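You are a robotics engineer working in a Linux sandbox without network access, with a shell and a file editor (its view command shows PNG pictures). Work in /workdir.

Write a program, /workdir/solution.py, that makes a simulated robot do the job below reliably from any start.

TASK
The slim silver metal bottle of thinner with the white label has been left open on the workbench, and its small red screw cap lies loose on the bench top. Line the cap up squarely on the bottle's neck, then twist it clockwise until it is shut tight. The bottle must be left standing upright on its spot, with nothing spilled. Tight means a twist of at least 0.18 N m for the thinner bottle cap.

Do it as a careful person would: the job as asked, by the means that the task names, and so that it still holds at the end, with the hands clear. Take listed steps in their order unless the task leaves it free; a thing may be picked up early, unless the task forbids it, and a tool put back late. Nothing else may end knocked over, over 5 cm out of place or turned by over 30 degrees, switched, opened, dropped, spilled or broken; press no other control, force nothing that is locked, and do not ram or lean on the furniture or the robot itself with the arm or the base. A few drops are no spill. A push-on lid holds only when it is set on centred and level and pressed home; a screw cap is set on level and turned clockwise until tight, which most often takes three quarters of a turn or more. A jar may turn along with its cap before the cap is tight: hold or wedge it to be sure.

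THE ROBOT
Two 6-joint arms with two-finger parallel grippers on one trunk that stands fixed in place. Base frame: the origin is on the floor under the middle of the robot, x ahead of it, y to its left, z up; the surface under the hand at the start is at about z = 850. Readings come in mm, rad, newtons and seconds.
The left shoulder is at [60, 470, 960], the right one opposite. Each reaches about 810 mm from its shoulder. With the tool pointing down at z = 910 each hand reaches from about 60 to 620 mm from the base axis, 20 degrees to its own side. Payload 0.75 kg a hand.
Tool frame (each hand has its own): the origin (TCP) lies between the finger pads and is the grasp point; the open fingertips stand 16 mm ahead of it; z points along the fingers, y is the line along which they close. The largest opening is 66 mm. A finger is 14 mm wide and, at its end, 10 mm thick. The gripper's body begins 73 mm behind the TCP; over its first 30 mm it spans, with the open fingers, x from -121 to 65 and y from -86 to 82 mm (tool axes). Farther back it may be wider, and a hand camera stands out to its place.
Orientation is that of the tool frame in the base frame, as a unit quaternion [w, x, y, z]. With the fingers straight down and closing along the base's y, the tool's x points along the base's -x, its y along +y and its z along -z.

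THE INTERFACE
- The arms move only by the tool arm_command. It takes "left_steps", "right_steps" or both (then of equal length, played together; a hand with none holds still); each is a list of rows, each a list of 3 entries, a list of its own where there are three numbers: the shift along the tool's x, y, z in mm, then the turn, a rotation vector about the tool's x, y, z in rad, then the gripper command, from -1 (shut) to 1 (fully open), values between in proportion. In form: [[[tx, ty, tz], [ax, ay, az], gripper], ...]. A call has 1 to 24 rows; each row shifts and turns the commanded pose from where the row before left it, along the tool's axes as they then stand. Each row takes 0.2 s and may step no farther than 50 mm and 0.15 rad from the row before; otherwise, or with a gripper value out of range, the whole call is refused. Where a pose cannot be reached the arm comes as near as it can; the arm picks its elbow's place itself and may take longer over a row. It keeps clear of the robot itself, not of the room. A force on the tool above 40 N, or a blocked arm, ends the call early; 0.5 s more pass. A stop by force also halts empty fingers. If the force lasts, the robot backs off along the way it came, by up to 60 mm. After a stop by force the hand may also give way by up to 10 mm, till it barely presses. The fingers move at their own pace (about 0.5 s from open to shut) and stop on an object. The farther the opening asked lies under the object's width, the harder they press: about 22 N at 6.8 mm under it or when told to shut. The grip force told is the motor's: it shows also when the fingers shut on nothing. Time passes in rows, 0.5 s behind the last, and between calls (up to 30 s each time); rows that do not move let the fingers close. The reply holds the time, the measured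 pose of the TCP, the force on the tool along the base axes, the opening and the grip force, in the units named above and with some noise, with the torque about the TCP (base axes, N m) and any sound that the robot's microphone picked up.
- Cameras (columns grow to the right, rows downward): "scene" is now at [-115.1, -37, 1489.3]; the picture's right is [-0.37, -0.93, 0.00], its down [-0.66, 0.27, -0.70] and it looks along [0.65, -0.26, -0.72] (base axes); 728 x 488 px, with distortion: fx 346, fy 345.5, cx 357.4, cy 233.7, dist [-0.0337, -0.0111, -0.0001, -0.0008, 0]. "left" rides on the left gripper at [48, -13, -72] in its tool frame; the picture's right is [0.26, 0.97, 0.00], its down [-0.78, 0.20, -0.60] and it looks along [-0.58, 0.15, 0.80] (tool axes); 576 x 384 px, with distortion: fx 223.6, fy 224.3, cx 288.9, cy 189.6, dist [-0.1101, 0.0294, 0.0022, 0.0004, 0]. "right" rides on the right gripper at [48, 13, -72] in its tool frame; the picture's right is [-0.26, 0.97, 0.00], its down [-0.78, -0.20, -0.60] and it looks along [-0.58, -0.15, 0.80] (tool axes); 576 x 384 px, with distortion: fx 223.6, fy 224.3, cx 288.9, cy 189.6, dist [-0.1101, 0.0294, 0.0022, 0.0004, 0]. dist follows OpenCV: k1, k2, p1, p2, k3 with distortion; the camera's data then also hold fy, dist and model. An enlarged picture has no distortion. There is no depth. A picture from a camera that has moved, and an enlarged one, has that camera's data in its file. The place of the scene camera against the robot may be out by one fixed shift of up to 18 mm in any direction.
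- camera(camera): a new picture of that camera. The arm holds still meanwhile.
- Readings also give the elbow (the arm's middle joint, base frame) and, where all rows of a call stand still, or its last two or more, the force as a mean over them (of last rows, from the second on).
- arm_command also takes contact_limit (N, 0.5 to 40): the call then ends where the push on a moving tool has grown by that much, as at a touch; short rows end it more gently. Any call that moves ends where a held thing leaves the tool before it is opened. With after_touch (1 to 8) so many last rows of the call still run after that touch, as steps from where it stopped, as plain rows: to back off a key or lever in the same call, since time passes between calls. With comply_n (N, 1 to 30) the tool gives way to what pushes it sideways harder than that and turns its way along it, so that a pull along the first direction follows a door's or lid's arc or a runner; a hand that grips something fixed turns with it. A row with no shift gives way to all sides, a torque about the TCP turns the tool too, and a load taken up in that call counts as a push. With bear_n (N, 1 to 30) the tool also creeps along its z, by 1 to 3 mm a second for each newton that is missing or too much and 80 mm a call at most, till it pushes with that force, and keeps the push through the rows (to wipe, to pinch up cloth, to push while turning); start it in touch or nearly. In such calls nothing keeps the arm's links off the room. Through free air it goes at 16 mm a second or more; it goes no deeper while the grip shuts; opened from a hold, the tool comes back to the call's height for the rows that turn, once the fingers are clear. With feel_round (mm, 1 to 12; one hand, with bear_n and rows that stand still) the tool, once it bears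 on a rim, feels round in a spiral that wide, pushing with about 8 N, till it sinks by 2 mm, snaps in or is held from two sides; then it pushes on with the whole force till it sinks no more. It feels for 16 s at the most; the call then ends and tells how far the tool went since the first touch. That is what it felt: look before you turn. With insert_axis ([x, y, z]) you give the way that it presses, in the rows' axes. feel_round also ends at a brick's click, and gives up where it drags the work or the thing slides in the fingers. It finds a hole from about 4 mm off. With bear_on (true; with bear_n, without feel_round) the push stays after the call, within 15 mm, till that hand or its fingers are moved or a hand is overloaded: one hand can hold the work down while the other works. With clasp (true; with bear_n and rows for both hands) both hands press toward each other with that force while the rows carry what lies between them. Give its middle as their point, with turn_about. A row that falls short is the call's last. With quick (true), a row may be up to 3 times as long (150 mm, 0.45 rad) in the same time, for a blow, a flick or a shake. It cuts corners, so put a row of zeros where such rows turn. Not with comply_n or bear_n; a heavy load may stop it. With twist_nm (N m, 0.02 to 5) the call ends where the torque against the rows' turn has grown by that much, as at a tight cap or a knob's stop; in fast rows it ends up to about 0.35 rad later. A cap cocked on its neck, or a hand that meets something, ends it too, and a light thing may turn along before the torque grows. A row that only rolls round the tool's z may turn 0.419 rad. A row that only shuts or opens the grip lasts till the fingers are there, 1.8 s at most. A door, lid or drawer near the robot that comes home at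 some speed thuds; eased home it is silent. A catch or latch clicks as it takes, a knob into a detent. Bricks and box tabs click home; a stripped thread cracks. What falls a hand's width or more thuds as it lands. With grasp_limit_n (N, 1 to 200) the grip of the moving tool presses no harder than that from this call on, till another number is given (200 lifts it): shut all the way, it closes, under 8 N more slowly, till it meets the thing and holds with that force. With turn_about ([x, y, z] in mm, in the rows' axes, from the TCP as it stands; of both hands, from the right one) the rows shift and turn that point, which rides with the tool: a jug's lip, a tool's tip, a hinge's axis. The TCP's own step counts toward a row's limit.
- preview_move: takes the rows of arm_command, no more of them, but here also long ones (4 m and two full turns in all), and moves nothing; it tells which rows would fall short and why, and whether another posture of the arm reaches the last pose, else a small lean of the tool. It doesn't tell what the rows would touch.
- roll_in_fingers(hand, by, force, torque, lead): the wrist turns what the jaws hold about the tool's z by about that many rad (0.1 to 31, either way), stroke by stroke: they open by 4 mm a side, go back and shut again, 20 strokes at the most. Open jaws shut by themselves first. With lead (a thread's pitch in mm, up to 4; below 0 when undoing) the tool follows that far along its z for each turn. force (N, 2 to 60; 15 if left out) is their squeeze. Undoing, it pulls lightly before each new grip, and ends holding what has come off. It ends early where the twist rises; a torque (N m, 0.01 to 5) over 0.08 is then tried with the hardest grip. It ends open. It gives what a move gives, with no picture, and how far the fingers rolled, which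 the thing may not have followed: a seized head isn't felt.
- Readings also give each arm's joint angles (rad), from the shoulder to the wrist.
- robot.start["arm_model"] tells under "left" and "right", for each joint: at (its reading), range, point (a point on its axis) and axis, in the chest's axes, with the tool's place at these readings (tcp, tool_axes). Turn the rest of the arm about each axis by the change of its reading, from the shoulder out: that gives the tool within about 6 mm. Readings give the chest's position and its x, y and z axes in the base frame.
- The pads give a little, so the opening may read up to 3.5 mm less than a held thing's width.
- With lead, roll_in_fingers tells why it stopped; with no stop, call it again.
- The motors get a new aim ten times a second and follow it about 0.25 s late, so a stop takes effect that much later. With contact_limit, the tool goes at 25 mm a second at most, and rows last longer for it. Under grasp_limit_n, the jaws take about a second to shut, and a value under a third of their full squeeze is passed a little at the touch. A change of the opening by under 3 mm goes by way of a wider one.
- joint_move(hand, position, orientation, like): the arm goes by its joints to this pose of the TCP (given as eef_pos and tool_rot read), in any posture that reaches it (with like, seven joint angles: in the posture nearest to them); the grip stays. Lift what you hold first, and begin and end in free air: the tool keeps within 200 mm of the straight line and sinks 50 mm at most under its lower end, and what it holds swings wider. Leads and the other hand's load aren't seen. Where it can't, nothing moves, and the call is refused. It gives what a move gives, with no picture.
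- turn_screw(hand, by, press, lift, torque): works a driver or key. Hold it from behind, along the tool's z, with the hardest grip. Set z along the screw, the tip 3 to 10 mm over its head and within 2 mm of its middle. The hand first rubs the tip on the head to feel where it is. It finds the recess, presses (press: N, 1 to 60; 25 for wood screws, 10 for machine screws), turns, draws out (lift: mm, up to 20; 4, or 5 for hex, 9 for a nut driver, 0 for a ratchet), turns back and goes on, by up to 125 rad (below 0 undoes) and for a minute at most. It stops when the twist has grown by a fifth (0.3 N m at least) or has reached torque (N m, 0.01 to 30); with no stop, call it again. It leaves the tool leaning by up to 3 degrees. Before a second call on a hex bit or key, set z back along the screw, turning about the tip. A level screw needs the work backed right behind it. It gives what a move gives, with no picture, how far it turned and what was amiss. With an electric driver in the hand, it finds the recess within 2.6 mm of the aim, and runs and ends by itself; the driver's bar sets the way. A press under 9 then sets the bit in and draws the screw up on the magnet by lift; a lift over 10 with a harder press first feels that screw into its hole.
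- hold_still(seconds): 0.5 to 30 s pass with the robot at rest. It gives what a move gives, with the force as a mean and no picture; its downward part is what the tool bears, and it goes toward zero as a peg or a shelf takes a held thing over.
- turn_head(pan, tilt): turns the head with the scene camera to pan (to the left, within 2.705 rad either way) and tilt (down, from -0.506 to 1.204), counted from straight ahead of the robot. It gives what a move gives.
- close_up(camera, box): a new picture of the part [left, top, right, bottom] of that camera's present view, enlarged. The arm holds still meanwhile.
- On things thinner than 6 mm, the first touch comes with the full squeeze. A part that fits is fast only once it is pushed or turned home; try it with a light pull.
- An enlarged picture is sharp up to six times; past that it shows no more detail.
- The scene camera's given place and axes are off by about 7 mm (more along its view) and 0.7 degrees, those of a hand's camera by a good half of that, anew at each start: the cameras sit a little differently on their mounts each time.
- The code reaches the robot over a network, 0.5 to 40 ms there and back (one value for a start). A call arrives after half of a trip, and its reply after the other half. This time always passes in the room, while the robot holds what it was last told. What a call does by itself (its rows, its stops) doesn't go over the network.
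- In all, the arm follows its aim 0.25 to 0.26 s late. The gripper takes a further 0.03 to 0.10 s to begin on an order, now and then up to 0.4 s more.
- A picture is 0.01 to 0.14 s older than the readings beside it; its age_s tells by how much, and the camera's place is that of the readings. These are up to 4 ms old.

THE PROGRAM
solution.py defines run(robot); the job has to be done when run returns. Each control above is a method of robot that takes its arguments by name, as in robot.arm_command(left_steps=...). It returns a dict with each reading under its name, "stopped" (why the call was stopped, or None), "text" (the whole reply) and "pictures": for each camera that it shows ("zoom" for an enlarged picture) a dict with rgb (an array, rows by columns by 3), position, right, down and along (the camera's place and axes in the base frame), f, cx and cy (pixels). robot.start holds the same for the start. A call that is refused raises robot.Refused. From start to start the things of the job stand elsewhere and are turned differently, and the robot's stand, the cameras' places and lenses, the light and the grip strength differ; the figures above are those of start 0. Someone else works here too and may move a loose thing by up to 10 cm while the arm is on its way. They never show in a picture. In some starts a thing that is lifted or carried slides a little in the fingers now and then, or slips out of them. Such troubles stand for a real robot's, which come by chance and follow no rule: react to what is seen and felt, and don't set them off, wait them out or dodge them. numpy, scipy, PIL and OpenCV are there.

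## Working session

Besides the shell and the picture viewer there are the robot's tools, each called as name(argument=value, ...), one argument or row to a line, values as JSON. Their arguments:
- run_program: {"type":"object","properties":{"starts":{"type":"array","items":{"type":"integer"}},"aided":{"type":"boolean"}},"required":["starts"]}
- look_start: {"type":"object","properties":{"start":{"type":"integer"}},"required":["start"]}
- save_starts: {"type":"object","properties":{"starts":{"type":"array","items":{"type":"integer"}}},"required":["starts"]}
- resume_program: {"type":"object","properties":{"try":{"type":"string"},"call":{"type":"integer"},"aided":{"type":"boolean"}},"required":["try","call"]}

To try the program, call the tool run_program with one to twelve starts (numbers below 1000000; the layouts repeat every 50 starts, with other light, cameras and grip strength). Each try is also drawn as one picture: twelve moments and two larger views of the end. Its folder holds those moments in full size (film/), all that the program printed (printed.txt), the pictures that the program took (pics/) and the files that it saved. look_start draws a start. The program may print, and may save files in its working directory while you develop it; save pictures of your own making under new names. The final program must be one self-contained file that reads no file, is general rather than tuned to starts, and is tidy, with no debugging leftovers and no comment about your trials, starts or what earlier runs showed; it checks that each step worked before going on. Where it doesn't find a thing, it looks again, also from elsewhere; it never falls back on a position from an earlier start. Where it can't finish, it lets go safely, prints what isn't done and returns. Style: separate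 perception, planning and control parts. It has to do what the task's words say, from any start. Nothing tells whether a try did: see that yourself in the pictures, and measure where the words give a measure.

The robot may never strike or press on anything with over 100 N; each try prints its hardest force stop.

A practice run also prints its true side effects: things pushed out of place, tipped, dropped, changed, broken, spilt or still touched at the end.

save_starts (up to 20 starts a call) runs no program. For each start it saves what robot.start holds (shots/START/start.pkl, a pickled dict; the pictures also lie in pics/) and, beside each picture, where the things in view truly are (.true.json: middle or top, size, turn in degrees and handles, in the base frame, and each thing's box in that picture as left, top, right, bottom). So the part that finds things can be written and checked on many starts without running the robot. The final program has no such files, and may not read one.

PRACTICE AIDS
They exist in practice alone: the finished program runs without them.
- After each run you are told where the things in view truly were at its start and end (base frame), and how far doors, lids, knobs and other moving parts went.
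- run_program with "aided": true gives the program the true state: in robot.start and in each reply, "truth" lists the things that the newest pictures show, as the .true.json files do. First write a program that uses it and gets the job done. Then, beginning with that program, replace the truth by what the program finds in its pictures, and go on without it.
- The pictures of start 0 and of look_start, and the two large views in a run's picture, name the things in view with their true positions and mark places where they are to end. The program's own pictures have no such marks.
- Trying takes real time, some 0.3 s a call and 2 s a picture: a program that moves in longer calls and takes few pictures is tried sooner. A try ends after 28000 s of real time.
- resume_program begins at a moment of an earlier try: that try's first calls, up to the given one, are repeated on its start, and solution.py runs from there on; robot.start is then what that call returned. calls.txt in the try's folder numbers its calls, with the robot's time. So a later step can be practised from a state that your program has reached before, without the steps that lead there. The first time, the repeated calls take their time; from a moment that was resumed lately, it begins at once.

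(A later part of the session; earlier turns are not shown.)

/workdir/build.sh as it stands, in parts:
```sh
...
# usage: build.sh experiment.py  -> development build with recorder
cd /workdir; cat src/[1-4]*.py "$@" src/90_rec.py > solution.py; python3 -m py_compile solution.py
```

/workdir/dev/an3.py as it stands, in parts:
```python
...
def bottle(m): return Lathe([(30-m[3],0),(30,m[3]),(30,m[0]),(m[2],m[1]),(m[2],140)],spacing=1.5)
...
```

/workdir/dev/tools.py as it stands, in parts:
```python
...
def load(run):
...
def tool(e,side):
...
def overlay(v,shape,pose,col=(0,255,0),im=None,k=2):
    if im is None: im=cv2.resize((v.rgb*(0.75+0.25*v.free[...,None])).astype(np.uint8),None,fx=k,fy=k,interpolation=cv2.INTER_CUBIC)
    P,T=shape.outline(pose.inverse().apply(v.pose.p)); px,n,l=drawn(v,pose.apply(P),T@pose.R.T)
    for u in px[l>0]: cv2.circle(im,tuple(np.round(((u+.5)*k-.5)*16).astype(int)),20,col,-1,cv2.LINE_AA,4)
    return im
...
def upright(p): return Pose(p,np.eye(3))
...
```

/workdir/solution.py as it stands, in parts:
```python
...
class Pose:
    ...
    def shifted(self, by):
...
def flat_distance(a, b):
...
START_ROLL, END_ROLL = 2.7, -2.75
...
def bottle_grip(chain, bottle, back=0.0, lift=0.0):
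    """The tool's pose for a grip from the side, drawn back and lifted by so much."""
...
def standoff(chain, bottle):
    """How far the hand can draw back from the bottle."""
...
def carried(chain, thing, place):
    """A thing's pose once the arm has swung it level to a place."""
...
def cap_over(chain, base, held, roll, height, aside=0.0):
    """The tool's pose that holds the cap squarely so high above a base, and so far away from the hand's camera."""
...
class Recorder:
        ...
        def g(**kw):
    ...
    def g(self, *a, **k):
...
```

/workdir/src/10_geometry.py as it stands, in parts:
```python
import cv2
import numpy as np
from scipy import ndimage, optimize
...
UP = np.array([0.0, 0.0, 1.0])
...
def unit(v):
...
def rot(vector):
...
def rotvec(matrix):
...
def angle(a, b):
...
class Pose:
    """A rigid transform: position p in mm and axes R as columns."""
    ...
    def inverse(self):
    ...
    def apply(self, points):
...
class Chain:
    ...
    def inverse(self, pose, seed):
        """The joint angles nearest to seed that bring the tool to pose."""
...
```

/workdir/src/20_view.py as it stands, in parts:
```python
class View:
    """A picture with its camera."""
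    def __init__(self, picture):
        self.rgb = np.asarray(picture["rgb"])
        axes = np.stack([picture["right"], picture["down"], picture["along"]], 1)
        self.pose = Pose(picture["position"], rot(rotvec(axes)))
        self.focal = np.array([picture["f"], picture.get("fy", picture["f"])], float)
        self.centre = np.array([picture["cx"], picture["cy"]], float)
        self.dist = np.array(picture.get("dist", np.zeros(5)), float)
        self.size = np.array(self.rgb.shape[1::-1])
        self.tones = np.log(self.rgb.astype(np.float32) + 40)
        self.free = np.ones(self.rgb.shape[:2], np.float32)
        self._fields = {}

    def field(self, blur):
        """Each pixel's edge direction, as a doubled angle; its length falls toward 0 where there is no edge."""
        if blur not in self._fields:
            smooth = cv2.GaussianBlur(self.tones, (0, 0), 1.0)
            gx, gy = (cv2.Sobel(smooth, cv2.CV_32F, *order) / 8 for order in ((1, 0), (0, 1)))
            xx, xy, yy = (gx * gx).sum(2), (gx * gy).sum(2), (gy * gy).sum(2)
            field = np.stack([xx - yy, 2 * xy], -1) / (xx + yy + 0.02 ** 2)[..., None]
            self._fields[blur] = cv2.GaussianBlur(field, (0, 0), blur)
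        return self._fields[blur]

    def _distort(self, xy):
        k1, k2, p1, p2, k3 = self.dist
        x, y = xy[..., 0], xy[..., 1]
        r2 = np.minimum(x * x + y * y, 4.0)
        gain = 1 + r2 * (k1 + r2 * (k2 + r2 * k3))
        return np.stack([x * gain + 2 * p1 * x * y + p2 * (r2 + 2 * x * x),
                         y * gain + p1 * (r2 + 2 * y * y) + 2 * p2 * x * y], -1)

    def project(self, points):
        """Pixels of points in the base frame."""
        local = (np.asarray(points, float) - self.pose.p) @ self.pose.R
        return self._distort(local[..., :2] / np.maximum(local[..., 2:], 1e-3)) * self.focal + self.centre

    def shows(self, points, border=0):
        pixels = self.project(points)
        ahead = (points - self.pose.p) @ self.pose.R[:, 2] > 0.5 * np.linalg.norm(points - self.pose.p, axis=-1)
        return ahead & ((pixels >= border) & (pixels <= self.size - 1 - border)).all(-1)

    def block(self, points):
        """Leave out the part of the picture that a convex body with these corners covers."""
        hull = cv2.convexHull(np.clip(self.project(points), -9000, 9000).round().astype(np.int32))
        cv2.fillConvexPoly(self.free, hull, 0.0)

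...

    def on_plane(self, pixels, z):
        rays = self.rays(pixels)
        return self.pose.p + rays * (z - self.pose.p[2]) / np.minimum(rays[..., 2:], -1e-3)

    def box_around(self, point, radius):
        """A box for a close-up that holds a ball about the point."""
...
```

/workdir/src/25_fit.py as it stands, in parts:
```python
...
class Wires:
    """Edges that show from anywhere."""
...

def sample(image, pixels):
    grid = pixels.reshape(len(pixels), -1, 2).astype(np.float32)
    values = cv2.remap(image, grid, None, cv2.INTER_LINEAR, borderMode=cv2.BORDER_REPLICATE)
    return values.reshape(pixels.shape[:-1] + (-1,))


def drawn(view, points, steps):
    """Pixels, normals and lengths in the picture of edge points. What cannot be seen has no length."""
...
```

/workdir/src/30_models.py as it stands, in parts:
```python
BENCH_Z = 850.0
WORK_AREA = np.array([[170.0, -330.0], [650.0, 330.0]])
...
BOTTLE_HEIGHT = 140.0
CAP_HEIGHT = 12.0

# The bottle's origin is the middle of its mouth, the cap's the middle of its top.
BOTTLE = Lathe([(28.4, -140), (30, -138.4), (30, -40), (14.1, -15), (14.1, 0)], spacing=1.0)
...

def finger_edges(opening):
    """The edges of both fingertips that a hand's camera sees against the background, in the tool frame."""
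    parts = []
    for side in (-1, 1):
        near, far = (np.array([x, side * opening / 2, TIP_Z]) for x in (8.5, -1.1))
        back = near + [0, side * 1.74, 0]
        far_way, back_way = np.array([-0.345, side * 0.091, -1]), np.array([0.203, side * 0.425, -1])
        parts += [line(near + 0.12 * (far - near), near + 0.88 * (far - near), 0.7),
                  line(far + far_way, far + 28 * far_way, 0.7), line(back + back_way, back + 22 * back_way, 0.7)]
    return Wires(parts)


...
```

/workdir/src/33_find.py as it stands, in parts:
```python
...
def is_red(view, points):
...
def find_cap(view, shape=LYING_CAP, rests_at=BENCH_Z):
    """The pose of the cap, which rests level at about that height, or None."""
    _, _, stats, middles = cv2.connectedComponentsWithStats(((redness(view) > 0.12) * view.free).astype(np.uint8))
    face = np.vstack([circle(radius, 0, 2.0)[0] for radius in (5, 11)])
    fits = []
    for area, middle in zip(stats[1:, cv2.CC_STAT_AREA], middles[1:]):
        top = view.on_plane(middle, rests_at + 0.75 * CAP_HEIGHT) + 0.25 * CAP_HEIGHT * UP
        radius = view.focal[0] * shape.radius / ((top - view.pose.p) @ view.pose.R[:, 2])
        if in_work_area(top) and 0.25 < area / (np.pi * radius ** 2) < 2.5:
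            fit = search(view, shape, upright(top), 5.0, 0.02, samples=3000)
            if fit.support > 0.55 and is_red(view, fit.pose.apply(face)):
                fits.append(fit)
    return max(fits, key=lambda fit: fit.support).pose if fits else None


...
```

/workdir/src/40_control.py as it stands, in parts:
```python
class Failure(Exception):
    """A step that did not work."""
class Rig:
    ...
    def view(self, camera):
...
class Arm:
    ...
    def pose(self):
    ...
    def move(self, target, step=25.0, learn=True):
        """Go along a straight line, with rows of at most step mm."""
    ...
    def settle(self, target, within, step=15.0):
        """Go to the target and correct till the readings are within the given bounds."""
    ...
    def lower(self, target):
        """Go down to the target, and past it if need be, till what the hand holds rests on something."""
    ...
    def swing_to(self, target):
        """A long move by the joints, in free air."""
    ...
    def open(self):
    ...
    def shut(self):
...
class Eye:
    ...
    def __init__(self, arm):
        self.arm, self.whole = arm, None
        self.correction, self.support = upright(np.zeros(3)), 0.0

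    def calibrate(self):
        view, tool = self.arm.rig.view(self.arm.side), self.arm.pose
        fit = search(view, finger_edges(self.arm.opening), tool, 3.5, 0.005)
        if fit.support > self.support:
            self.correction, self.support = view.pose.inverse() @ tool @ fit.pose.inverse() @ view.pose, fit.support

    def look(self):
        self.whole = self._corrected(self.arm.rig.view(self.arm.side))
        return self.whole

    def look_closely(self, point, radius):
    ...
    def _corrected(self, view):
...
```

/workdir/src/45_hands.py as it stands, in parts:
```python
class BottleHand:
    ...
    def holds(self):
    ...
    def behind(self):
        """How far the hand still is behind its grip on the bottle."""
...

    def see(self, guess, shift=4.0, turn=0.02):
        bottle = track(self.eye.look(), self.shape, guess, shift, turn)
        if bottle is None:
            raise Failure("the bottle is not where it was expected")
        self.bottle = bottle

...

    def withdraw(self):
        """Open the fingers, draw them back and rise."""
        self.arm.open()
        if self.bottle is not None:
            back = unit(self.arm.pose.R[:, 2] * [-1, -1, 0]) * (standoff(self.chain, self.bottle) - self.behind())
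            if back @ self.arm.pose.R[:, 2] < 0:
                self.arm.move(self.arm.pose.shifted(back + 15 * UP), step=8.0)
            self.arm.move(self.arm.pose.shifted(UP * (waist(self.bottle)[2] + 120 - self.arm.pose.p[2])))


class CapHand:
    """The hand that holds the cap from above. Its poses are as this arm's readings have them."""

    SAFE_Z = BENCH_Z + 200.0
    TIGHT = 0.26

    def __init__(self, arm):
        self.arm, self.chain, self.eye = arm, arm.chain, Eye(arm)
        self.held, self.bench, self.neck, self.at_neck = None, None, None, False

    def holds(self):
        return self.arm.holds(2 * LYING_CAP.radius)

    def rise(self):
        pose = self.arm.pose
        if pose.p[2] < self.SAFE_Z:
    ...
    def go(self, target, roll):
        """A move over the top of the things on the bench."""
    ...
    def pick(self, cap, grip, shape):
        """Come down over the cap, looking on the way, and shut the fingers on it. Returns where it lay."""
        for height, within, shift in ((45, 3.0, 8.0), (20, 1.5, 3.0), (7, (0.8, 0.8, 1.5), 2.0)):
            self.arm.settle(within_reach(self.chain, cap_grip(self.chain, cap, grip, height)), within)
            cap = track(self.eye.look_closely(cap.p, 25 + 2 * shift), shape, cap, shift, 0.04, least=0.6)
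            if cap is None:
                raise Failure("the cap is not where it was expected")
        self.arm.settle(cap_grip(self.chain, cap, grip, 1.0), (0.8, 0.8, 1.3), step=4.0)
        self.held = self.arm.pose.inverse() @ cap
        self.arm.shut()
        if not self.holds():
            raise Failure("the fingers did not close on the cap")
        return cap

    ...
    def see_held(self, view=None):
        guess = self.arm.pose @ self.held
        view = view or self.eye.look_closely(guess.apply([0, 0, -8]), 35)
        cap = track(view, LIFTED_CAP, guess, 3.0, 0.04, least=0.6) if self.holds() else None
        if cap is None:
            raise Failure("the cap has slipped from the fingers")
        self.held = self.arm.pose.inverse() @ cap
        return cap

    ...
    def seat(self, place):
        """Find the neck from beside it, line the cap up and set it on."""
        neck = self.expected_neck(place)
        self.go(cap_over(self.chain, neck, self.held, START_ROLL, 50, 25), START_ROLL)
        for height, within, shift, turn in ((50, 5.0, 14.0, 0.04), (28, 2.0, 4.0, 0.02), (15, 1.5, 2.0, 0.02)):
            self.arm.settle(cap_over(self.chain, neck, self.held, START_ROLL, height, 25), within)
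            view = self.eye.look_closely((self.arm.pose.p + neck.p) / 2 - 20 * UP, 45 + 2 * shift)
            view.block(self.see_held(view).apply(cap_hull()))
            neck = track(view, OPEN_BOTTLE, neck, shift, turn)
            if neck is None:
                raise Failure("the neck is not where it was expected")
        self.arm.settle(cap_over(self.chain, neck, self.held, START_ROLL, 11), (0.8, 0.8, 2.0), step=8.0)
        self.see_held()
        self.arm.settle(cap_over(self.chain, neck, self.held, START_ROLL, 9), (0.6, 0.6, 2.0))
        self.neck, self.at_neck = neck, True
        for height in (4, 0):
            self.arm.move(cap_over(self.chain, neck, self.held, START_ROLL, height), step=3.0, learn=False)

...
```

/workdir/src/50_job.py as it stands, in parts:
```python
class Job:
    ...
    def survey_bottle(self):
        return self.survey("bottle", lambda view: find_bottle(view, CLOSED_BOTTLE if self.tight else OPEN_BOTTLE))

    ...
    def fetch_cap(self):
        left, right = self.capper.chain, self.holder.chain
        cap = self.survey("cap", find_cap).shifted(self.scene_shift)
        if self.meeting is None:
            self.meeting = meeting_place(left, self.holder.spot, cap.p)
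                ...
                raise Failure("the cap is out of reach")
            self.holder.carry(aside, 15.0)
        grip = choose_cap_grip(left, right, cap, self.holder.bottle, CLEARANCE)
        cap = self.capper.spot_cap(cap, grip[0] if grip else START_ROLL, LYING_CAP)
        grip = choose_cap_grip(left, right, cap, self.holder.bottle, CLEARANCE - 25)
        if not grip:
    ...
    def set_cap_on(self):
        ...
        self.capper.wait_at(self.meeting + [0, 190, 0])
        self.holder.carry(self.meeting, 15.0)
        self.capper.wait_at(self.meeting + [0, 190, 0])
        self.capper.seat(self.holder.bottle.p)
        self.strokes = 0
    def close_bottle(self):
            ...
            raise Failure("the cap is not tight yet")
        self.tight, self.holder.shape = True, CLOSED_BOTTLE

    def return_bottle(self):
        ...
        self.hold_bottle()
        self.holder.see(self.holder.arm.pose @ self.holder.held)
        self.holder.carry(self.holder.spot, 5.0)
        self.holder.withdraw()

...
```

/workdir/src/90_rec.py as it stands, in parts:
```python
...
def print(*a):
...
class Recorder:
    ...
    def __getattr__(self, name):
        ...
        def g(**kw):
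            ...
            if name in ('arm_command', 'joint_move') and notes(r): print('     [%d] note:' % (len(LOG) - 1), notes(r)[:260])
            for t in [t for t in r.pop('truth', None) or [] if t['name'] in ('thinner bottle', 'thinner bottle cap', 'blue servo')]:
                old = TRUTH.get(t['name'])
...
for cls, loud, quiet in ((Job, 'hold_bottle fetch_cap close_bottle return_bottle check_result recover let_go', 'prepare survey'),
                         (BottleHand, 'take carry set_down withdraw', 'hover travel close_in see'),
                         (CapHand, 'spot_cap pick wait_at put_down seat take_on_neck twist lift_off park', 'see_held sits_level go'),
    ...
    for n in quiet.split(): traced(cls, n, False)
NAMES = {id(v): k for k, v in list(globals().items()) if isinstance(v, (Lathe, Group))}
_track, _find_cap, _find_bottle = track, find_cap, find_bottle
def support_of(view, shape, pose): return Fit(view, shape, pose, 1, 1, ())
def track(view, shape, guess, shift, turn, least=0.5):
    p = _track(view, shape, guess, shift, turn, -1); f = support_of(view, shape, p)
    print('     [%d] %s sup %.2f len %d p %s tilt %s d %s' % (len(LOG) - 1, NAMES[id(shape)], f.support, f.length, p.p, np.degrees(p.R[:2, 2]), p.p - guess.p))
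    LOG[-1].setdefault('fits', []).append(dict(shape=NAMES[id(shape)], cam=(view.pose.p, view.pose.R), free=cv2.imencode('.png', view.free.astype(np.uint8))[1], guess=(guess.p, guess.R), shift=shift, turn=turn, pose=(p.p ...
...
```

```bash
cd /workdir && cp -r src /tmp/src_v1 && python3 - <<'E'
s=open('src/20_view.py').read()
a=s.index("        self._fields = {}"); b=s.index("    def _distort")
s=s[:a]+'''        self._fields = {}

    @functools.cached_property
    def edges(self):
        """Each pixel's edge direction, as a doubled angle. Its length is near 1 on a sharp edge and near 0 elsewhere."""
        smooth = cv2.GaussianBlur(self.tones, (0, 0), 1.0)
        gx, gy = (cv2.Sobel(smooth, cv2.CV_32F, *order) / 8 for order in ((1, 0), (0, 1)))
        xx, xy, yy = (gx * gx).sum(2), (gx * gy).sum(2), (gy * gy).sum(2)
        slope, phi = np.sqrt(xx + yy), 0.5 * np.arctan2(2 * xy, xx - yy)
        pixels, across = np.dstack(np.indices(slope.shape)[::-1]), 3 * np.dstack([np.cos(phi), np.sin(phi)])
        beside = sample(slope, pixels + across) + sample(slope, pixels - across)
        sharpness = np.clip(2 - beside / (slope[..., None] + 1e-4), 0, 1)
        return np.dstack([xx - yy, 2 * xy]) / (xx + yy + 0.02 ** 2)[..., None] * sharpness

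    def agreement(self, pixels, normals, blur):
        """How well the picture's edges run along the given ones, from -1 to 1."""
        if blur not in self._fields:
            self._fields[blur] = cv2.GaussianBlur(self.edges, (0, 0), blur)
        found, nx, ny = sample(self._fields[blur], pixels), normals[..., 0], normals[..., 1]
        return found[..., 0] * (nx * nx - ny * ny) + found[..., 1] * 2 * nx * ny

'''+s[b:]
a=s.index("    def project"); b=s.index("    def block")
s=s[:a]+'''    def project(self, points):
        """Pixels of points in the base frame."""
        local = (np.asarray(points, float) - self.pose.p) @ self.pose.R
        return self._distort(local[..., :2] / np.maximum(local[..., 2:], 1e-3)) * self.focal + self.centre

    def shows(self, pixels):
        """Whether these pixels lie in the part of the picture that is not blocked."""
        return sample(self.free, pixels)[..., 0] > 0.99

'''+s[b:]
s=s.replace("        self.free = np.ones(self.rgb.shape[:2], np.float32)\n","        self.free = np.pad(np.ones(self.size[::-1] - 6, np.float32), 3)\n")
s='''

def sample(image, pixels):
    grid = pixels.reshape(len(pixels), -1, 2).astype(np.float32)
    values = cv2.remap(image, grid, None, cv2.INTER_LINEAR, borderMode=cv2.BORDER_REPLICATE)
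    return values.reshape(pixels.shape[:-1] + (-1,))
'''+s
open('src/20_view.py','w').write(s)
s=open('src/10_geometry.py').read()
s=s.replace("import cv2\n","import functools\n\nimport cv2\n",1)
open('src/10_geometry.py','w').write(s)

open('src/25_fit.py','w').write('''

CHANCE = 0.25


def circle(radius, z, spacing):
    phi = np.linspace(0, 2 * np.pi, int(2 * np.pi * radius / spacing), endpoint=False)
    outward = np.stack([np.cos(phi), np.sin(phi), 0 * phi], 1)
    return radius * outward + z * UP, np.cross(UP, outward) * spacing


def line(a, b, spacing):
    way = np.subtract(b, a)
    count = max(1, int(np.linalg.norm(way) / spacing))
    return a + (np.arange(count)[:, None] + 0.5) / count * way, np.tile(way / count, (count, 1))


def joined(parts):
    return tuple(map(np.vstack, zip(*parts)))


class Shape:
    """A thing's edges, as points and the steps between them."""

    def __init__(self, parts=()):
        self.parts = list(parts)

    def outline(self, eye):
        """The edges that show from the eye."""
        return joined(self.parts)

    def marks(self, view, pose):
        """What else in the picture speaks for a pose, in pixels of edge."""
        return 0.0

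    def rivals(self, view, pose):
        """Rows of poses that are easily taken for this one."""
        return []


class Lathe(Shape):
    """A solid of revolution about z. The profile runs as (radius, z) from the foot to the top."""

    def __init__(self, profile, spacing, parts=()):
        super().__init__(parts)
        self.profile, self.spacing = np.array(profile, float), spacing
        self.radius = self.profile[:, 0].max()
        run = unit(np.diff(self.profile, axis=0))
        self.normals = np.vstack([[0, -1], np.stack([run[:, 1], -run[:, 0]], 1), [0, 1]])

    def hides(self, points, eye):
        """Whether the solid lies between the eye and each point."""
        r, z = self.profile.T
        ways = np.linspace(1.0, np.sqrt(np.ptp(z) + self.radius), 24)[:, None] ** 2
        samples = points[:, None] + unit(eye - points)[:, None] * ways
        inside = np.hypot(samples[..., 0], samples[..., 1]) < np.interp(samples[..., 2], z, r) - 0.3
        return (inside & (samples[..., 2] > z[0] + 0.3) & (samples[..., 2] < z[-1] - 0.3)).any(1)

    def outline(self, eye):
        away, bearing = max(np.hypot(eye[0], eye[1]), 1e-6), np.arctan2(eye[1], eye[0])
        parts = list(self.parts)
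        for k, (r, z) in enumerate(self.profile):
            points, steps = circle(r, z, self.spacing)
            below, above = [nr * (points[:, :2] @ eye[:2] / r - r) + nz * (eye[2] - z) > 0
                            for nr, nz in self.normals[k:k + 2]]
            parts.append((points[below != above], steps[below != above]))
        for (r0, z0), (r1, z1), (nr, nz) in zip(self.profile, self.profile[1:], self.normals[1:]):
            cosine = (nr * r0 + nz * (z0 - eye[2])) / (nr * away)
            for phi in bearing + np.arccos(cosine) * np.array([-1, 1]) if abs(cosine) < 1 else ():
                ends = [[r * np.cos(phi), r * np.sin(phi), z] for r, z in ((r0, z0), (r1, z1))]
                parts.append(line(*ends, self.spacing))
        points, steps = joined(parts)
        shown = ~self.hides(points, eye)
        return points[shown], steps[shown]


def drawn(view, points, steps):
    """Pixels, normals and lengths in the picture of edge points."""
    pixels = view.project(points)
    along = (view.project(points + 0.05 * steps) - pixels) / 0.05 + 1e-9
    return pixels, unit(along)[..., ::-1] * [1, -1], np.linalg.norm(along, axis=-1)


def nearest_edges(view, pixels, normals, reach):
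    """How far along each normal the best edge lies, and its contrast."""
    offsets = np.arange(-reach - 3, reach + 3.01, 0.5)
    along = (normals[:, ::-1] * [1, -1])[:, None, None] * np.arange(-2, 2.1)[:, None]
    strip = pixels[:, None, None] + normals[:, None, None] * offsets[:, None, None] + along
    profile = sample(view.tones, strip).mean(2)
    slope = np.linalg.norm(ndimage.gaussian_filter1d(profile, 1.6, axis=1, order=1, mode="nearest"), axis=2) * 2
    peak = (slope[:, 1:-1] >= slope[:, :-2]) & (slope[:, 1:-1] > slope[:, 2:]) & (np.abs(offsets[1:-1]) <= reach)
    merit = np.sqrt(slope[:, 1:-1]) * peak * np.exp(-(offsets[1:-1] / reach) ** 2)
    best, rows = merit.argmax(1) + 1, np.arange(len(pixels))
    before, top, after = (slope[rows, best + k] for k in (-1, 0, 1))
    fine = np.clip(0.5 * (before - after) / np.minimum(before - 2 * top + after, -1e-6), -1, 1)
    return offsets[best] + 0.5 * fine, top * peak.any(1)


class Guess:
    """A pose that is good to about shift mm and turn rad."""

    def __init__(self, pose, shift, turn):
        self.pose, self.spread = pose, np.r_[np.broadcast_to(shift, 3), np.broadcast_to(turn, 3)]

    def drift(self, pose):
        return np.r_[pose.p - self.pose.p, rotvec(pose.R @ self.pose.R.T)]


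class Fit:
    """A shape's pose, fitted to the edges of a picture from a start.

    support tells how well the outline agrees with the picture, from 0 to 1; merit ranks rival fits.
    """

    def __init__(self, view, shape, guess, start, reaches=(5, 3, 2, 2)):
        self.view, self.shape, self.pose = view, shape, start
        self.support, self.merit = 0.0, -np.inf
        points, pixels, normals, lengths = self._outline()
        for reach in reaches:
            if len(points) < 12:
                return
            moved = view.project(points[:, None] + 0.05 * np.eye(3)) - pixels[:, None]
            slope = (moved * normals[:, None]).sum(2) / 0.05
            J = np.hstack([slope, np.cross(points - self.pose.p, slope)])
            offset, contrast = nearest_edges(view, pixels, normals, reach)
            trust, step = np.minimum(lengths / 3, 1) * contrast ** 2 / (contrast ** 2 + 0.02 ** 2), np.zeros(6)
            pull = guess.drift(self.pose) / guess.spread ** 2
            for scale in np.array([1.0, 0.6, 0.4, 0.3, 0.3]) * reach:
                weight = trust / (1 + ((offset - J @ step) / scale) ** 2) ** 2 / (1 + scale ** 2)
                step = np.linalg.solve(J.T @ (J * weight[:, None]) + np.diag(guess.spread ** -2),
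                                       J.T @ (weight * offset) - pull)
            self.pose = Pose(self.pose.p + step[:3], rot(step[3:]) @ self.pose.R)
            points, pixels, normals, lengths = self._outline()
        if len(points) >= 12:
            self.support = float(np.average(view.agreement(pixels, normals, 0.6), weights=lengths))
            self.merit = ((self.support - CHANCE) * lengths.sum() + shape.marks(view, self.pose)
                          - 2 * ((guess.drift(self.pose) / guess.spread) ** 2).sum())

    def _outline(self):
        points, steps = self.shape.outline(self.pose.inverse().apply(self.view.pose.p))
        points = self.pose.apply(points)
        pixels, normals, lengths = drawn(self.view, points, steps @ self.pose.R.T)
        return [values[self.view.shows(pixels)] for values in (points, pixels, normals, lengths)]


def best_of(fits):
    return max(fits, key=lambda fit: fit.merit)


class Template:
    """A few outline points of a shape, to try many poses near one pose quickly."""

    def __init__(self, view, shape, pose, count=80):
        points, steps = (part @ pose.R.T for part in shape.outline(pose.inverse().apply(view.pose.p)))
        pixels, normals, lengths = drawn(view, pose.p + points, steps)
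        run = np.cumsum(np.minimum(lengths, 8) * np.where(view.shows(pixels), 1.0, 0.3))
        even = np.searchsorted(run, np.linspace(0, run[-1], count + 2)[1:-1])
        self.view, self.pose, self.points, self.normals = view, pose, points[even], normals[even]

    def moved(self, move):
        return Pose(self.pose.p + move[:3], rot(move[3:]) @ self.pose.R)

    def best(self, moves, blur, count, apart=2.5):
        """The best of these moves (shift and turn), whose outlines lie so many pixels apart, with their scores."""
        pixels = self.view.project(self.points @ rot(-moves[:, 3:]) + (self.pose.p + moves[:, :3])[:, None])
        shown = self.view.shows(pixels)
        scores = (self.view.agreement(pixels, self.normals, blur) * shown).mean(1)
        rest, chosen = np.argsort(-scores)[:1000], []
        across = np.einsum("mpk,pk->mp", pixels, self.normals)
        while len(rest) and len(chosen) < count:
            chosen.append(rest[0])
            rest = rest[np.abs(across[rest] - across[rest[0]]) @ shown[rest[0]] > apart * shown[rest[0]].sum()]
        return moves[chosen], scores[chosen]


def search(view, shape, guess, hints=()):
    """The best fit of a shape near a guess. Hints are further poses to start from."""
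    template, random = Template(view, shape, guess.pose), np.random.default_rng(0)
    moves = random.normal(size=(int(2000 + 600 * guess.spread[:3].max()), 6)) * guess.spread
    for blur, count, scatter in ((4.0, 60, 0.25), (2.5, 30, 0.1)):
        moves = np.repeat(template.best(moves, blur, count)[0], 40, 0)
        moves += random.normal(size=moves.shape) * guess.spread * scatter
    fits = [Fit(view, shape, guess, template.moved(move)) for move in template.best(moves, 1.5, 6)[0]]
    fits += [Fit(view, shape, guess, start, (12, 8, 5, 3, 2, 2)) for start in (guess.pose, *hints)]
    for _ in range(2):
        best = best_of(fits)
        template = Template(view, shape, best.pose)
        for shifts in shape.rivals(view, best.pose):
            moves = template.best(np.hstack([shifts, 0 * shifts]), 1.5, 2)[0]
            fits += [Fit(view, shape, guess, template.moved(move)) for move in moves]
        if best_of(fits).merit < best.merit + 10:
            break
    return best_of(fits)
''')

s=open('src/30_models.py').read()
a=s.index("# The bottle's origin"); b=s.index("def finger_edges")
s=s[:a].rstrip('\n')+'''


class Bottle(Lathe):
    """The bottle up to its neck, with a top of its own. Its origin is the middle of its mouth."""

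    BODY = [(28.4, -BOTTLE_HEIGHT), (30, -138.4), (30, -40), (14.1, -15)]
    LABEL_Z, LABEL_HALF_ANGLE = (-55.5, -120.0), 1.18

    def __init__(self, top, parts=()):
        super().__init__(self.BODY + top, 1.0, parts)
        x, y = self.radius * np.cos(self.LABEL_HALF_ANGLE), self.radius * np.sin(self.LABEL_HALF_ANGLE)
        rims = joined(circle(self.radius, z, 2.5) for z in self.LABEL_Z)
        sides = [line(*(np.array([x, side, z]) for z in self.LABEL_Z), 4.0) for side in (-y, y)]
        self.label = joined([[part[rims[0][:, 0] > x] for part in rims], *sides])

    def marks(self, view, pose):
        """The edges of the label, whichever way it faces."""
        turns = rot(np.arange(0, 2 * np.pi, 0.03)[:, None] * UP) @ pose.R.T
        points, steps, outward = (part @ turns for part in (*self.label, unit(self.label[0] * [1, 1, 0])))
        pixels, normals, lengths = drawn(view, points + pose.p, steps)
        facing = (unit(view.pose.p - pose.p - points) * outward).sum(-1) > 0.25
        return ((view.agreement(pixels, normals, 0.6) - CHANCE) * lengths * facing * view.shows(pixels)).sum(1).max()

    def rivals(self, view, pose):
        """Shifts that widen the outline to one side: the label's edge passes for the side of a farther bottle."""
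        to_eye = view.pose.p - pose.apply([0, 0, -25])
        side = unit(np.cross(pose.R[:, 2], to_eye)) * self.radius
        return [unit(to_eye + way) * np.arange(3.0, 45.0, 0.5)[:, None] for way in (-side, side)]


BOTTLE = Bottle([(14.1, 0)], [circle(13.0, 0.0, 0.6)])
CLOSED_BOTTLE = Bottle([(14.1, -13), (16.45, -12.9), (16.45, 11), (15.5, 12)])

# The cap's origin is the middle of its top. Less of its side shows while it lies on the bench.
LYING_CAP = Lathe([(16.45, -CAP_HEIGHT), (16.45, -1), (15.5, 0)], 0.6)
LIFTED_CAP = Lathe([(16.45, -25), (16.45, -1), (15.5, 0)], 0.6)


'''+s[b:]
s=s.replace("return Wires(parts)","return Shape(parts)")
open('src/30_models.py','w').write(s)

s=open('src/33_find.py').read()
a=s.index("            fit = search(view, shape, upright(top)")
s=s[:a]+'''            fit = search(view, shape, Guess(upright(top), 5.0, 0.02))
            if fit.support > 0.45 and is_red(view, fit.pose.apply(face)):
                fits.append(fit)
    return max(fits, key=lambda fit: fit.support).pose if fits else None


def find_bottle(view, shape):
    """The pose of the bottle that stands on the bench, or None."""
    cell, peaks = 60.0, []
    moves = np.array([[x, y, 0, 0, 0, 0] for x in np.arange(-30.0, 30, 3) for y in np.arange(-30.0, 30, 3)])
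    for x in np.arange(*WORK_AREA[:, 0], cell):
        for y in np.arange(*WORK_AREA[:, 1], cell):
            template = Template(view, shape, upright([x + cell / 2, y + cell / 2, BENCH_Z + BOTTLE_HEIGHT]))
            (move,), (score,) = template.best(moves, 2.0, 1)
            peaks.append((score, template.moved(move)))
    peaks.sort(key=lambda peak: -peak[0])
    fit = best_of(search(view, shape, Guess(pose, 4.0, 0.015)) for _, pose in peaks[:3])
    return fit.pose if fit.support > 0.35 else None


def track(view, shape, guess, hints=(), least=0.4):
    """The pose of a thing that should be near the guess, or None if the picture does not show it there."""
    fit = search(view, shape, guess, hints)
    return fit.pose if fit.support >= least else None
'''
open('src/33_find.py','w').write(s)
E
cat > dev/bl.py <<'E'
exec(open('/workdir/dev/tools.py').read())
OPEN_BOTTLE=BOTTLE
def bview(r):
    p=dict(r['pic']); p['rgb']=cv2.imdecode(p['rgb'],1); v=View(p); f=r['fit']
    v.pose=Pose(*f['cam']); v.free=v.free*cv2.imdecode(f['free'],0).astype(np.float32); return v
def mouth(r): return np.array(r['truth']['thinner bottle']['centre'])+[0,0,70]
E
sed -i 's/px,n,l=drawn(v,pose.apply(P),T@pose.R.T)/px,n,l=drawn(v,pose.apply(P),T@pose.R.T); l=l*v.shows(px)/' dev/tools.py
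cat > dev/ev2.py <<'E'
import os,time
exec(open('/workdir/dev/bl.py').read())
B=pickle.load(open('/workdir/dev/bench.pkl','rb'))
R=[r for r in B if r['cam']=='right']; part=int(sys.argv[1])
rng=np.random.default_rng(1); t0=time.time(); N=0; sups=[]
for n,r in enumerate(R):
    lab=Pose(*r['label']); wrong=np.linalg.norm(r['fit']['pose'][0]-lab.p)>4
    far=r['tag'].endswith('take/see')
    if not(far or wrong or n%7==0) or n%2!=part: continue
    v=bview(r); sh=globals()[r['fit']['shape']]
    if far and r['fit']['shift']==14: g=Guess(Pose(*r['fit']['guess']),(16,16,6),0.04)
    elif wrong and 'travel' not in r['tag']: g=Guess(Pose(*r['fit']['pose']),(8,8,5) if far else 4.0,0.03)
    elif far: g=Guess(Pose(lab.p+rng.normal(size=3)*[6,6,4],lab.R),(8,8,5),0.03)
    else: g=Guess(Pose(lab.p+rng.normal(size=3)*3,rot(rng.normal(size=3)*0.015)@lab.R),4.0,0.025)
    f=search(v,sh,g); N+=1; e=f.pose.p-lab.p
    if np.linalg.norm(e)>3:
        t=Fit(v,sh,g,lab); print(r['run'],r['i'],'far' if far else '','guess err',g.pose.p-lab.p,'err',e,'sup %.2f merit %.0f | true %.2f %.0f'%(f.support,f.merit,t.support,t.merit))
    else: sups.append(f.support)
print(N,(time.time()-t0)/N,np.percentile(sups,[0,5,50,95]))
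E
export OMP_NUM_THREADS=1 OPENBLAS_NUM_THREADS=1
python3 dev/ev2.py 0 > /tmp/a0 & python3 dev/ev2.py 1 > /tmp/a1; wait; cat /tmp/a0 /tmp/a1
```

```text
018_start3 15 far guess err [  3.38 -42.59  13.07] err [-2.8  -4.4  -0.47] sup 0.62 merit 107 | true 0.62 106
019_start1 24  guess err [12.26  5.95  7.74] err [5.31 2.91 3.97] sup 0.51 merit 210 | true 0.53 204
019_start12 184  guess err [ 6.97  2.9  14.4 ] err [ 8.38  3.41 15.86] sup 0.53 merit 209 | true 0.70 381
019_start36 24  guess err [19.81 37.38 33.42] err [23.64 43.25 39.88] sup 0.36 merit 77 | true 0.25 -205
019_start36 128  guess err [22.15 12.9   5.88] err [22.24 13.04  5.21] sup 0.64 merit 239 | true 0.53 236
019_start36 135  guess err [12.15  4.29 13.21] err [12.3   4.37 13.79] sup 0.66 merit 287 | true 0.65 412
019_start36 150  guess err [15.06  8.17 17.55] err [15.12  8.23 17.64] sup 0.62 merit 259 | true 0.63 323
019_start36 215  guess err [20.01  8.98 22.21] err [19.98  9.35 19.94] sup 0.59 merit 240 | true 0.66 359
019_start36 228  guess err [16.32  8.39 20.43] err [16.28  8.37 20.36] sup 0.58 merit 240 | true 0.64 364
019_start36 234  guess err [17.14  9.22 31.06] err [20.15  7.2  32.3 ] sup 0.54 merit 239 | true 0.68 264
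64 1.9043339490890503 [0.57 0.6  0.63 0.72]
018_start3 17 far guess err [-2.36 -2.87 -2.62] err [-1.67 -1.92 -1.86] sup 0.61 merit 219 | true 0.61 218
019_start1 166  guess err [2.9  2.51 8.11] err [2.   1.97 6.43] sup 0.48 merit 242 | true 0.63 347
019_start12 122  guess err [6.39 2.89 9.23] err [6.3  2.85 9.16] sup 0.55 merit 213 | true 0.68 345
019_start36 19 far guess err [23.65 41.15 27.88] err [20.57 20.79 26.36] sup 0.49 merit 114 | true 0.61 92
019_start36 132  guess err [8.99 3.76 9.05] err [ 9.2   3.75 12.48] sup 0.59 merit 253 | true 0.63 385
019_start36 146  guess err [11.77  4.87 15.4 ] err [11.77  4.92 15.48] sup 0.66 merit 307 | true 0.65 419
019_start36 153  guess err [19.63  8.71 22.03] err [19.82  9.33 20.1 ] sup 0.62 merit 246 | true 0.63 206
019_start36 231  guess err [14.97  6.67 25.18] err [15.02  6.69 25.26] sup 0.56 merit 248 | true 0.66 336
019_start4 22  guess err [12.48  8.64 12.38] err [10.72  4.47  8.45] sup 0.48 merit 140 | true 0.51 134
019_start7 17 far guess err [ 18.61 -10.36   3.31] err [-3.17 -2.5  -1.73] sup 0.74 merit 172 | true 0.74 172
59 1.8779072519076072 [0.51 0.52 0.63 0.72]
```

```bash
cd /workdir && python3 - <<'E'
s=open('src/30_models.py').read()
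s=s.replace('''        return [unit(to_eye + way) * np.arange(3.0, 45.0, 0.5)[:, None] for way in (-side, side)]''',
'''        by, rise = (grid.reshape(-1, 1) for grid in np.meshgrid(np.arange(3.0, 45.0, 0.7), np.linspace(-0.4, 0.4, 13)))
        return [by * (unit(to_eye + way) + rise * UP) for way in (-side, side)]''')
open('src/30_models.py','w').write(s)
s=open('src/25_fit.py').read()
s=s.replace('''            moves = template.best(np.hstack([shifts, 0 * shifts]), 1.5, 2)[0]
            fits += [Fit(view, shape, guess, template.moved(move)) for move in moves]''','''            moves = template.best(np.hstack([shifts, 0 * shifts]), 2.5, 2)[0]
            fits += [Fit(view, shape, guess, template.moved(move), (8, 5, 3, 2, 2)) for move in moves]''')
open('src/25_fit.py','w').write(s)
E
export OMP_NUM_THREADS=1 OPENBLAS_NUM_THREADS=1
python3 dev/ev2.py 0 > /tmp/a0 & python3 dev/ev2.py 1 > /tmp/a1; wait; cat /tmp/a0 /tmp/a1
```

```text
018_start3 15 far guess err [  3.38 -42.59  13.07] err [-2.8  -4.4  -0.47] sup 0.62 merit 107 | true 0.62 106
019_start1 24  guess err [12.26  5.95  7.74] err [5.31 2.91 3.97] sup 0.51 merit 210 | true 0.53 204
019_start36 24  guess err [19.81 37.38 33.42] err [17.22 28.13 35.91] sup 0.37 merit 89 | true 0.25 -205
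019_start36 128  guess err [22.15 12.9   5.88] err [22.24 13.04  5.21] sup 0.64 merit 239 | true 0.53 236
019_start36 135  guess err [12.15  4.29 13.21] err [12.3   4.37 13.79] sup 0.66 merit 287 | true 0.65 412
019_start36 150  guess err [15.06  8.17 17.55] err [15.12  8.23 17.65] sup 0.62 merit 259 | true 0.63 323
019_start36 215  guess err [20.01  8.98 22.21] err [19.91  9.37 18.93] sup 0.59 merit 236 | true 0.66 359
019_start36 234  guess err [17.14  9.22 31.06] err [20.15  7.2  32.3 ] sup 0.54 merit 239 | true 0.68 264
64 1.2682985737919807 [0.57 0.6  0.63 0.72]
018_start3 17 far guess err [-2.36 -2.87 -2.62] err [-1.67 -1.92 -1.86] sup 0.61 merit 219 | true 0.61 218
019_start36 19 far guess err [23.65 41.15 27.88] err [20.12 20.37 23.05] sup 0.49 merit 115 | true 0.61 92
019_start36 132  guess err [8.99 3.76 9.05] err [ 9.2   3.75 12.48] sup 0.59 merit 253 | true 0.63 385
019_start36 146  guess err [11.77  4.87 15.4 ] err [11.77  4.92 15.48] sup 0.66 merit 307 | true 0.65 419
019_start36 153  guess err [19.63  8.71 22.03] err [19.82  9.32 20.1 ] sup 0.62 merit 246 | true 0.63 206
019_start36 231  guess err [14.97  6.67 25.18] err [15.02  6.69 25.26] sup 0.56 merit 249 | true 0.66 336
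019_start4 22  guess err [12.48  8.64 12.38] err [10.72  4.47  8.45] sup 0.48 merit 140 | true 0.51 134
019_start7 17 far guess err [ 18.61 -10.36   3.31] err [-3.16 -2.49 -1.73] sup 0.74 merit 172 | true 0.74 172
59 1.2951687432951846 [0.51 0.52 0.63 0.72]
```

```bash
cd /workdir && cat > dev/ev3.py <<'E'
import os,time,collections
exec(open('/workdir/dev/bl.py').read())
B=pickle.load(open('/workdir/dev/bench.pkl','rb'))
part=int(sys.argv[1]); S=collections.defaultdict(list)
if part==0:
  for r in [r for r in B if r['cam']=='left']:
    v=bview(r); f=r['fit']; sh=globals()[f['shape']]; t0=time.time()
    if 'guess' in f: fit=search(v,sh,Guess(Pose(*f['guess']),f['shift'],f['turn']))
    else:
        p=find_cap(v,sh); 
        if p is None: print('none',r['run'],r['i']); continue
        fit=Fit(v,sh,Guess(p,1,1),p,())
    e=fit.pose.p-f['pose'][0]; S[f['shape']].append((fit.support,np.linalg.norm(e),time.time()-t0))
    if np.linalg.norm(e)>1 or fit.support<0.5: print(r['run'],r['i'],f['shape'],'old %.2f new %.2f'%(f['support'],fit.support),e)
else:
  for d in sorted(glob.glob('/workdir/shots/*')):
    st=pickle.load(open(d+'/start.pkl','rb')); 
    for h in('left','right'):
        v=View(st['pictures'][h]); T=tool({'state':st},h); t0=time.time()
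        f=search(v,finger_edges(st[h+'_gripper_width']),Guess(T,3.5,0.005)); S['cal'].append((f.support,np.linalg.norm(f.pose.p-T.p),time.time()-t0))
  for r in [r for r in B if r['cam']=='scene']:
    v=bview(r); f=r['fit']; sh=globals()[f['shape']]; t0=time.time()
    p=find_cap(v,sh) if 'CAP' in f['shape'] else find_bottle(v,sh)
    if p is None: print('none',r['run'],r['i'],f['shape']); continue
    fit=Fit(v,sh,Guess(p,1,1),p,()); e=p.p-f['pose'][0]; S['scene '+f['shape']].append((fit.support,np.linalg.norm(e),time.time()-t0))
    if np.linalg.norm(e)>3: print(r['run'],r['i'],f['shape'],'old %.2f new %.2f'%(f['support'],fit.support),e)
for k,a in S.items(): a=np.array(a); print(k,len(a),'sup',np.percentile(a[:,0],[0,5,50,100]),'diff',np.percentile(a[:,1],[50,95,100]),'t %.1f'%a[:,2].mean())
E
export OMP_NUM_THREADS=1 OPENBLAS_NUM_THREADS=1
python3 dev/ev3.py 0 > /tmp/a0 2>&1 & python3 dev/ev3.py 1 > /tmp/a1 2>&1; wait; cat /tmp/a0 /tmp/a1
```

```text
019_start1 43 LYING_CAP old 0.91 new 0.78 [-0.21  0.12 -1.14]
019_start2 40 LYING_CAP old 0.90 new 0.79 [-0.11  0.2  -1.23]
019_start22 40 LYING_CAP old 0.96 new 0.93 [-0.04  0.06 -1.52]
019_start6 138 OPEN_BOTTLE old 0.39 new 0.50 [-22.88  15.53  -2.  ]
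019_start6 177 OPEN_BOTTLE old 0.69 new 0.50 [-0.04 -0.01 -0.14]
019_start7 38 LYING_CAP old 0.92 new 0.87 [-0.18  0.19 -1.9 ]
LYING_CAP 61 sup [0.69 0.77 0.82 0.93] diff [0.   1.17 1.92] t 0.4
LIFTED_CAP 117 sup [0.72 0.83 0.89 0.96] diff [0.   0.02 0.17] t 0.3
OPEN_BOTTLE 43 sup [0.5  0.51 0.63 0.74] diff [ 0.    0.14 27.72] t 0.8
019_start11 183 CLOSED_BOTTLE old 0.86 new 0.79 [ 2.32  0.3  -2.08]
019_start4 167 CLOSED_BOTTLE old 0.86 new 0.72 [-11.94   3.44   9.91]
019_start7 9 OPEN_BOTTLE old 0.83 new 0.78 [-5.29  1.45  4.05]
cal 100 sup [0.75 0.91 0.97 0.98] diff [ 4.49  9.5  13.72] t 0.3
scene OPEN_BOTTLE 30 sup [0.68 0.69 0.73 0.79] diff [0.01 2.36 6.81] t 2.9
scene LYING_CAP 12 sup [0.92 0.92 0.94 0.95] diff [0. 0. 0.] t 0.5
scene CLOSED_BOTTLE 14 sup [0.65 0.69 0.75 0.83] diff [ 0.02  7.6  15.89] t 2.9
```

```bash
cd /workdir && python3 - <<'E'
def sub(path, *pairs):
    s=open(path).read()
    for a,b in pairs:
        assert a in s, (path,a)
        s=s.replace(a,b)
    open(path,'w').write(s)
sub('src/20_view.py', ('''    def on_plane(self, pixels, z):
        rays = self.rays(pixels)
        return self.pose.p + rays * (z - self.pose.p[2]) / np.minimum(rays[..., 2:], -1e-3)
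''','''    def on_plane(self, pixels, z):
        """Where these pixels lie on a level plane."""
        rays = self.rays(pixels)
        return self.pose.p + rays * (z - self.pose.p[2]) / np.minimum(rays[..., 2:], -1e-3)
'''))
sub('src/33_find.py', ('''    return fit.pose if fit.support > 0.35 else None
''','''    middle = view.on_plane(view.project(fit.pose.apply([0, 0, -BOTTLE_HEIGHT / 2])), BENCH_Z + BOTTLE_HEIGHT / 2)
    return upright(middle + UP * BOTTLE_HEIGHT / 2) if fit.support > 0.38 else None
'''))
sub('src/40_control.py', ("finger_edges(self.arm.opening), tool, 3.5, 0.005)","finger_edges(self.arm.opening), Guess(tool, 4.5, 0.005))"),
 ('''        self.arm, self.whole = arm, None
''','''        self.arm = arm
'''),('''        self.whole = self._corrected(self.arm.rig.view(self.arm.side))
        return self.whole
''','''        return self._corrected(self.arm.rig.view(self.arm.side))
'''))
s=open('src/45_hands.py').read()
a=s.index("    def see(self, guess"); b=s.index("    def withdraw")
s=s[:a]+'''    def see(self, pose, shift, turn=0.015, hints=()):
        bottle = track(self.eye.look(), self.shape, Guess(pose, shift, turn), hints, least=0.42)
        if bottle is None:
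            raise Failure("the bottle is not where it was expected")
        self.bottle = bottle

    def sees_cap_on_neck(self):
        return is_red(self.eye.look(), self.bottle.apply(circle(8.0, 0.0, 2.0)[0]))

    def hover(self, bottle):
        self.arm.swing_to(bottle_grip(self.chain, bottle, standoff(self.chain, bottle), 120))
        self.bottle = bottle

    def take(self):
        """Come down behind the bottle, looking on the way, and grip it."""
        for lift, shift, turn in ((50, (16.0, 16.0, 6.0), 0.04), (25, (9.0, 9.0, 5.0), 0.03), (5, 5.0, 0.02)):
            self.arm.settle(bottle_grip(self.chain, self.bottle, standoff(self.chain, self.bottle), lift), 3.5)
            self.see(self.bottle, shift, turn)
        self.spot = self.bottle.p if self.spot is None else self.spot
        self.grip()

    def grip(self):
        """Slide the open fingers round the bottle, looking on the way, and shut them."""
        if self.holds():
            return
        for back in [back for back in (70, 40, 22) if back < self.behind()] + [0]:
            self.arm.settle(bottle_grip(self.chain, self.bottle, back), (2.5, 0.8, 3.0), step=12.0)
            self.see(self.bottle, 3.0)
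        self.arm.shut()
        if not self.holds():
            raise Failure("the fingers did not close on the bottle")
        self.see(self.bottle, 2.5)
        self.held = self.arm.pose.inverse() @ self.bottle

    def carry(self, place, within):
        """Stand the bottle at a place."""
        for _ in range(8):
            if flat_distance(self.bottle.p, place) <= within:
                return
            self.grip()
            standing = self.bottle
            try:
                self.travel(standing, place)
                reached = place
            except Failure as failure:
                print(f"Setting the bottle down: {failure}.")
                reached = (self.arm.pose @ self.held).p
            self.set_down(carried(self.chain, standing, reached))
        raise Failure("the bottle could not be carried")

    def travel(self, standing, place):
        """Carry the bottle just over the bench, and watch that it stays put in the fingers."""
        foot, count = [0, 0, -BOTTLE_HEIGHT], int(flat_distance(standing.p, place) / 70) + 2
        for point in np.linspace(standing.p, [*place[:2], standing.p[2]], count):
            self.arm.move(carried(self.chain, standing, point).shifted(UP * self.LIFT) @ self.held.inverse(), step=10.0)
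            expected = self.arm.pose @ self.held
            sunk = [expected.shifted(UP * part * (standing.p[2] - expected.p[2])) for part in (0.5, 1.0)]
            self.see(expected, (3.0, 3.0, 10.0), 0.03, sunk)
            if np.linalg.norm(self.bottle.apply(foot) - expected.apply(foot)) > 9:
                self.held = self.arm.pose.inverse() @ self.bottle
                raise Failure("it has slid in the fingers")

    def set_down(self, bottle):
        if self.holds():
            self.arm.lower(bottle @ self.held.inverse())
        self.arm.open()
        self.see(bottle, (4.0, 4.0, 2.5))

'''+s[b:]
open('src/45_hands.py','w').write(s)
sub('src/45_hands.py',
 ("shape, cap, shift, 0.04, least=0.6)","shape, Guess(cap, shift, 0.04), least=0.55)"),
 ("track(view, LIFTED_CAP, guess, 3.0, 0.04, least=0.6)","track(view, LIFTED_CAP, Guess(guess, 3.0, 0.04), least=0.55)"),
 ('''        self.go(cap_over(self.chain, neck, self.held, START_ROLL, 50, 25), START_ROLL)
        for height, within, shift, turn in ((50, 5.0, 14.0, 0.04), (28, 2.0, 4.0, 0.02), (15, 1.5, 2.0, 0.02)):
            self.arm.settle(cap_over(self.chain, neck, self.held, START_ROLL, height, 25), within)
''','''        self.go(cap_over(self.chain, neck, self.held, START_ROLL, 50, 45), START_ROLL)
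        for height, aside, within, shift, turn in self.NECK_LOOKS:
            self.arm.settle(cap_over(self.chain, neck, self.held, START_ROLL, height, aside), within)
'''),
 ("neck = track(view, OPEN_BOTTLE, neck, shift, turn)","neck = track(view, BOTTLE, Guess(neck, (shift, shift, min(shift, 5.0)), turn), least=0.38)"),
 ('''    TIGHT = 0.26
''','''    TIGHT = 0.26
    # Where the cap is held for each look at the neck (height, aside, within), and how well the neck is known by then.
    NECK_LOOKS = [(50, 45, 5.0, 16.0, 0.04), (28, 25, 2.0, 4.0, 0.02), (15, 25, 1.5, 2.0, 0.02)]
'''))
sub('src/50_job.py',
 ("CLOSED_BOTTLE if self.tight else OPEN_BOTTLE","self.holder.shape"),
 ("self.holder.carry(aside, 15.0)\n","self.holder.carry(aside, 15.0)\n            self.holder.grip()\n"),
 ("self.holder.carry(self.meeting, 15.0)\n","self.holder.carry(self.meeting, 15.0)\n        self.holder.grip()\n"),
 ("self.holder.see(self.holder.arm.pose @ self.holder.held)","self.holder.see(self.holder.arm.pose @ self.holder.held, 3.0)"),
 ("self.holder.carry(self.holder.spot, 5.0)\n        self.holder.withdraw()","self.holder.carry(self.holder.spot, 6.0)\n        self.holder.withdraw()"))
sub('src/90_rec.py',
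 ("'hover travel close_in see'","'hover travel grip see'"),
 ("isinstance(v, (Lathe, Group))","isinstance(v, Shape)"),
 ("return Fit(view, shape, pose, 1, 1, ())","return Fit(view, shape, Guess(pose, 1, 1), pose, ())"),
 ('''def track(view, shape, guess, shift, turn, least=0.5):
    p = _track(view, shape, guess, shift, turn, -1); f = support_of(view, shape, p)
''','''def track(view, shape, G, hints=(), least=0.4):
    f = search(view, shape, G, hints); p = f.pose; guess = G.pose; shift = G.spread[:3]; turn = G.spread[3:]
'''),("len %d p","merit %.0f p"),("f.support, f.length,","f.support, f.merit,"),
 ("('thinner bottle', 'thinner bottle cap', 'blue servo')]","('thinner bottle', 'thinner bottle cap') or 'arm' not in t['name']]"),
)
E
./build.sh src/50_job.py && wc -l solution.py
```

```text
1284 solution.py
```

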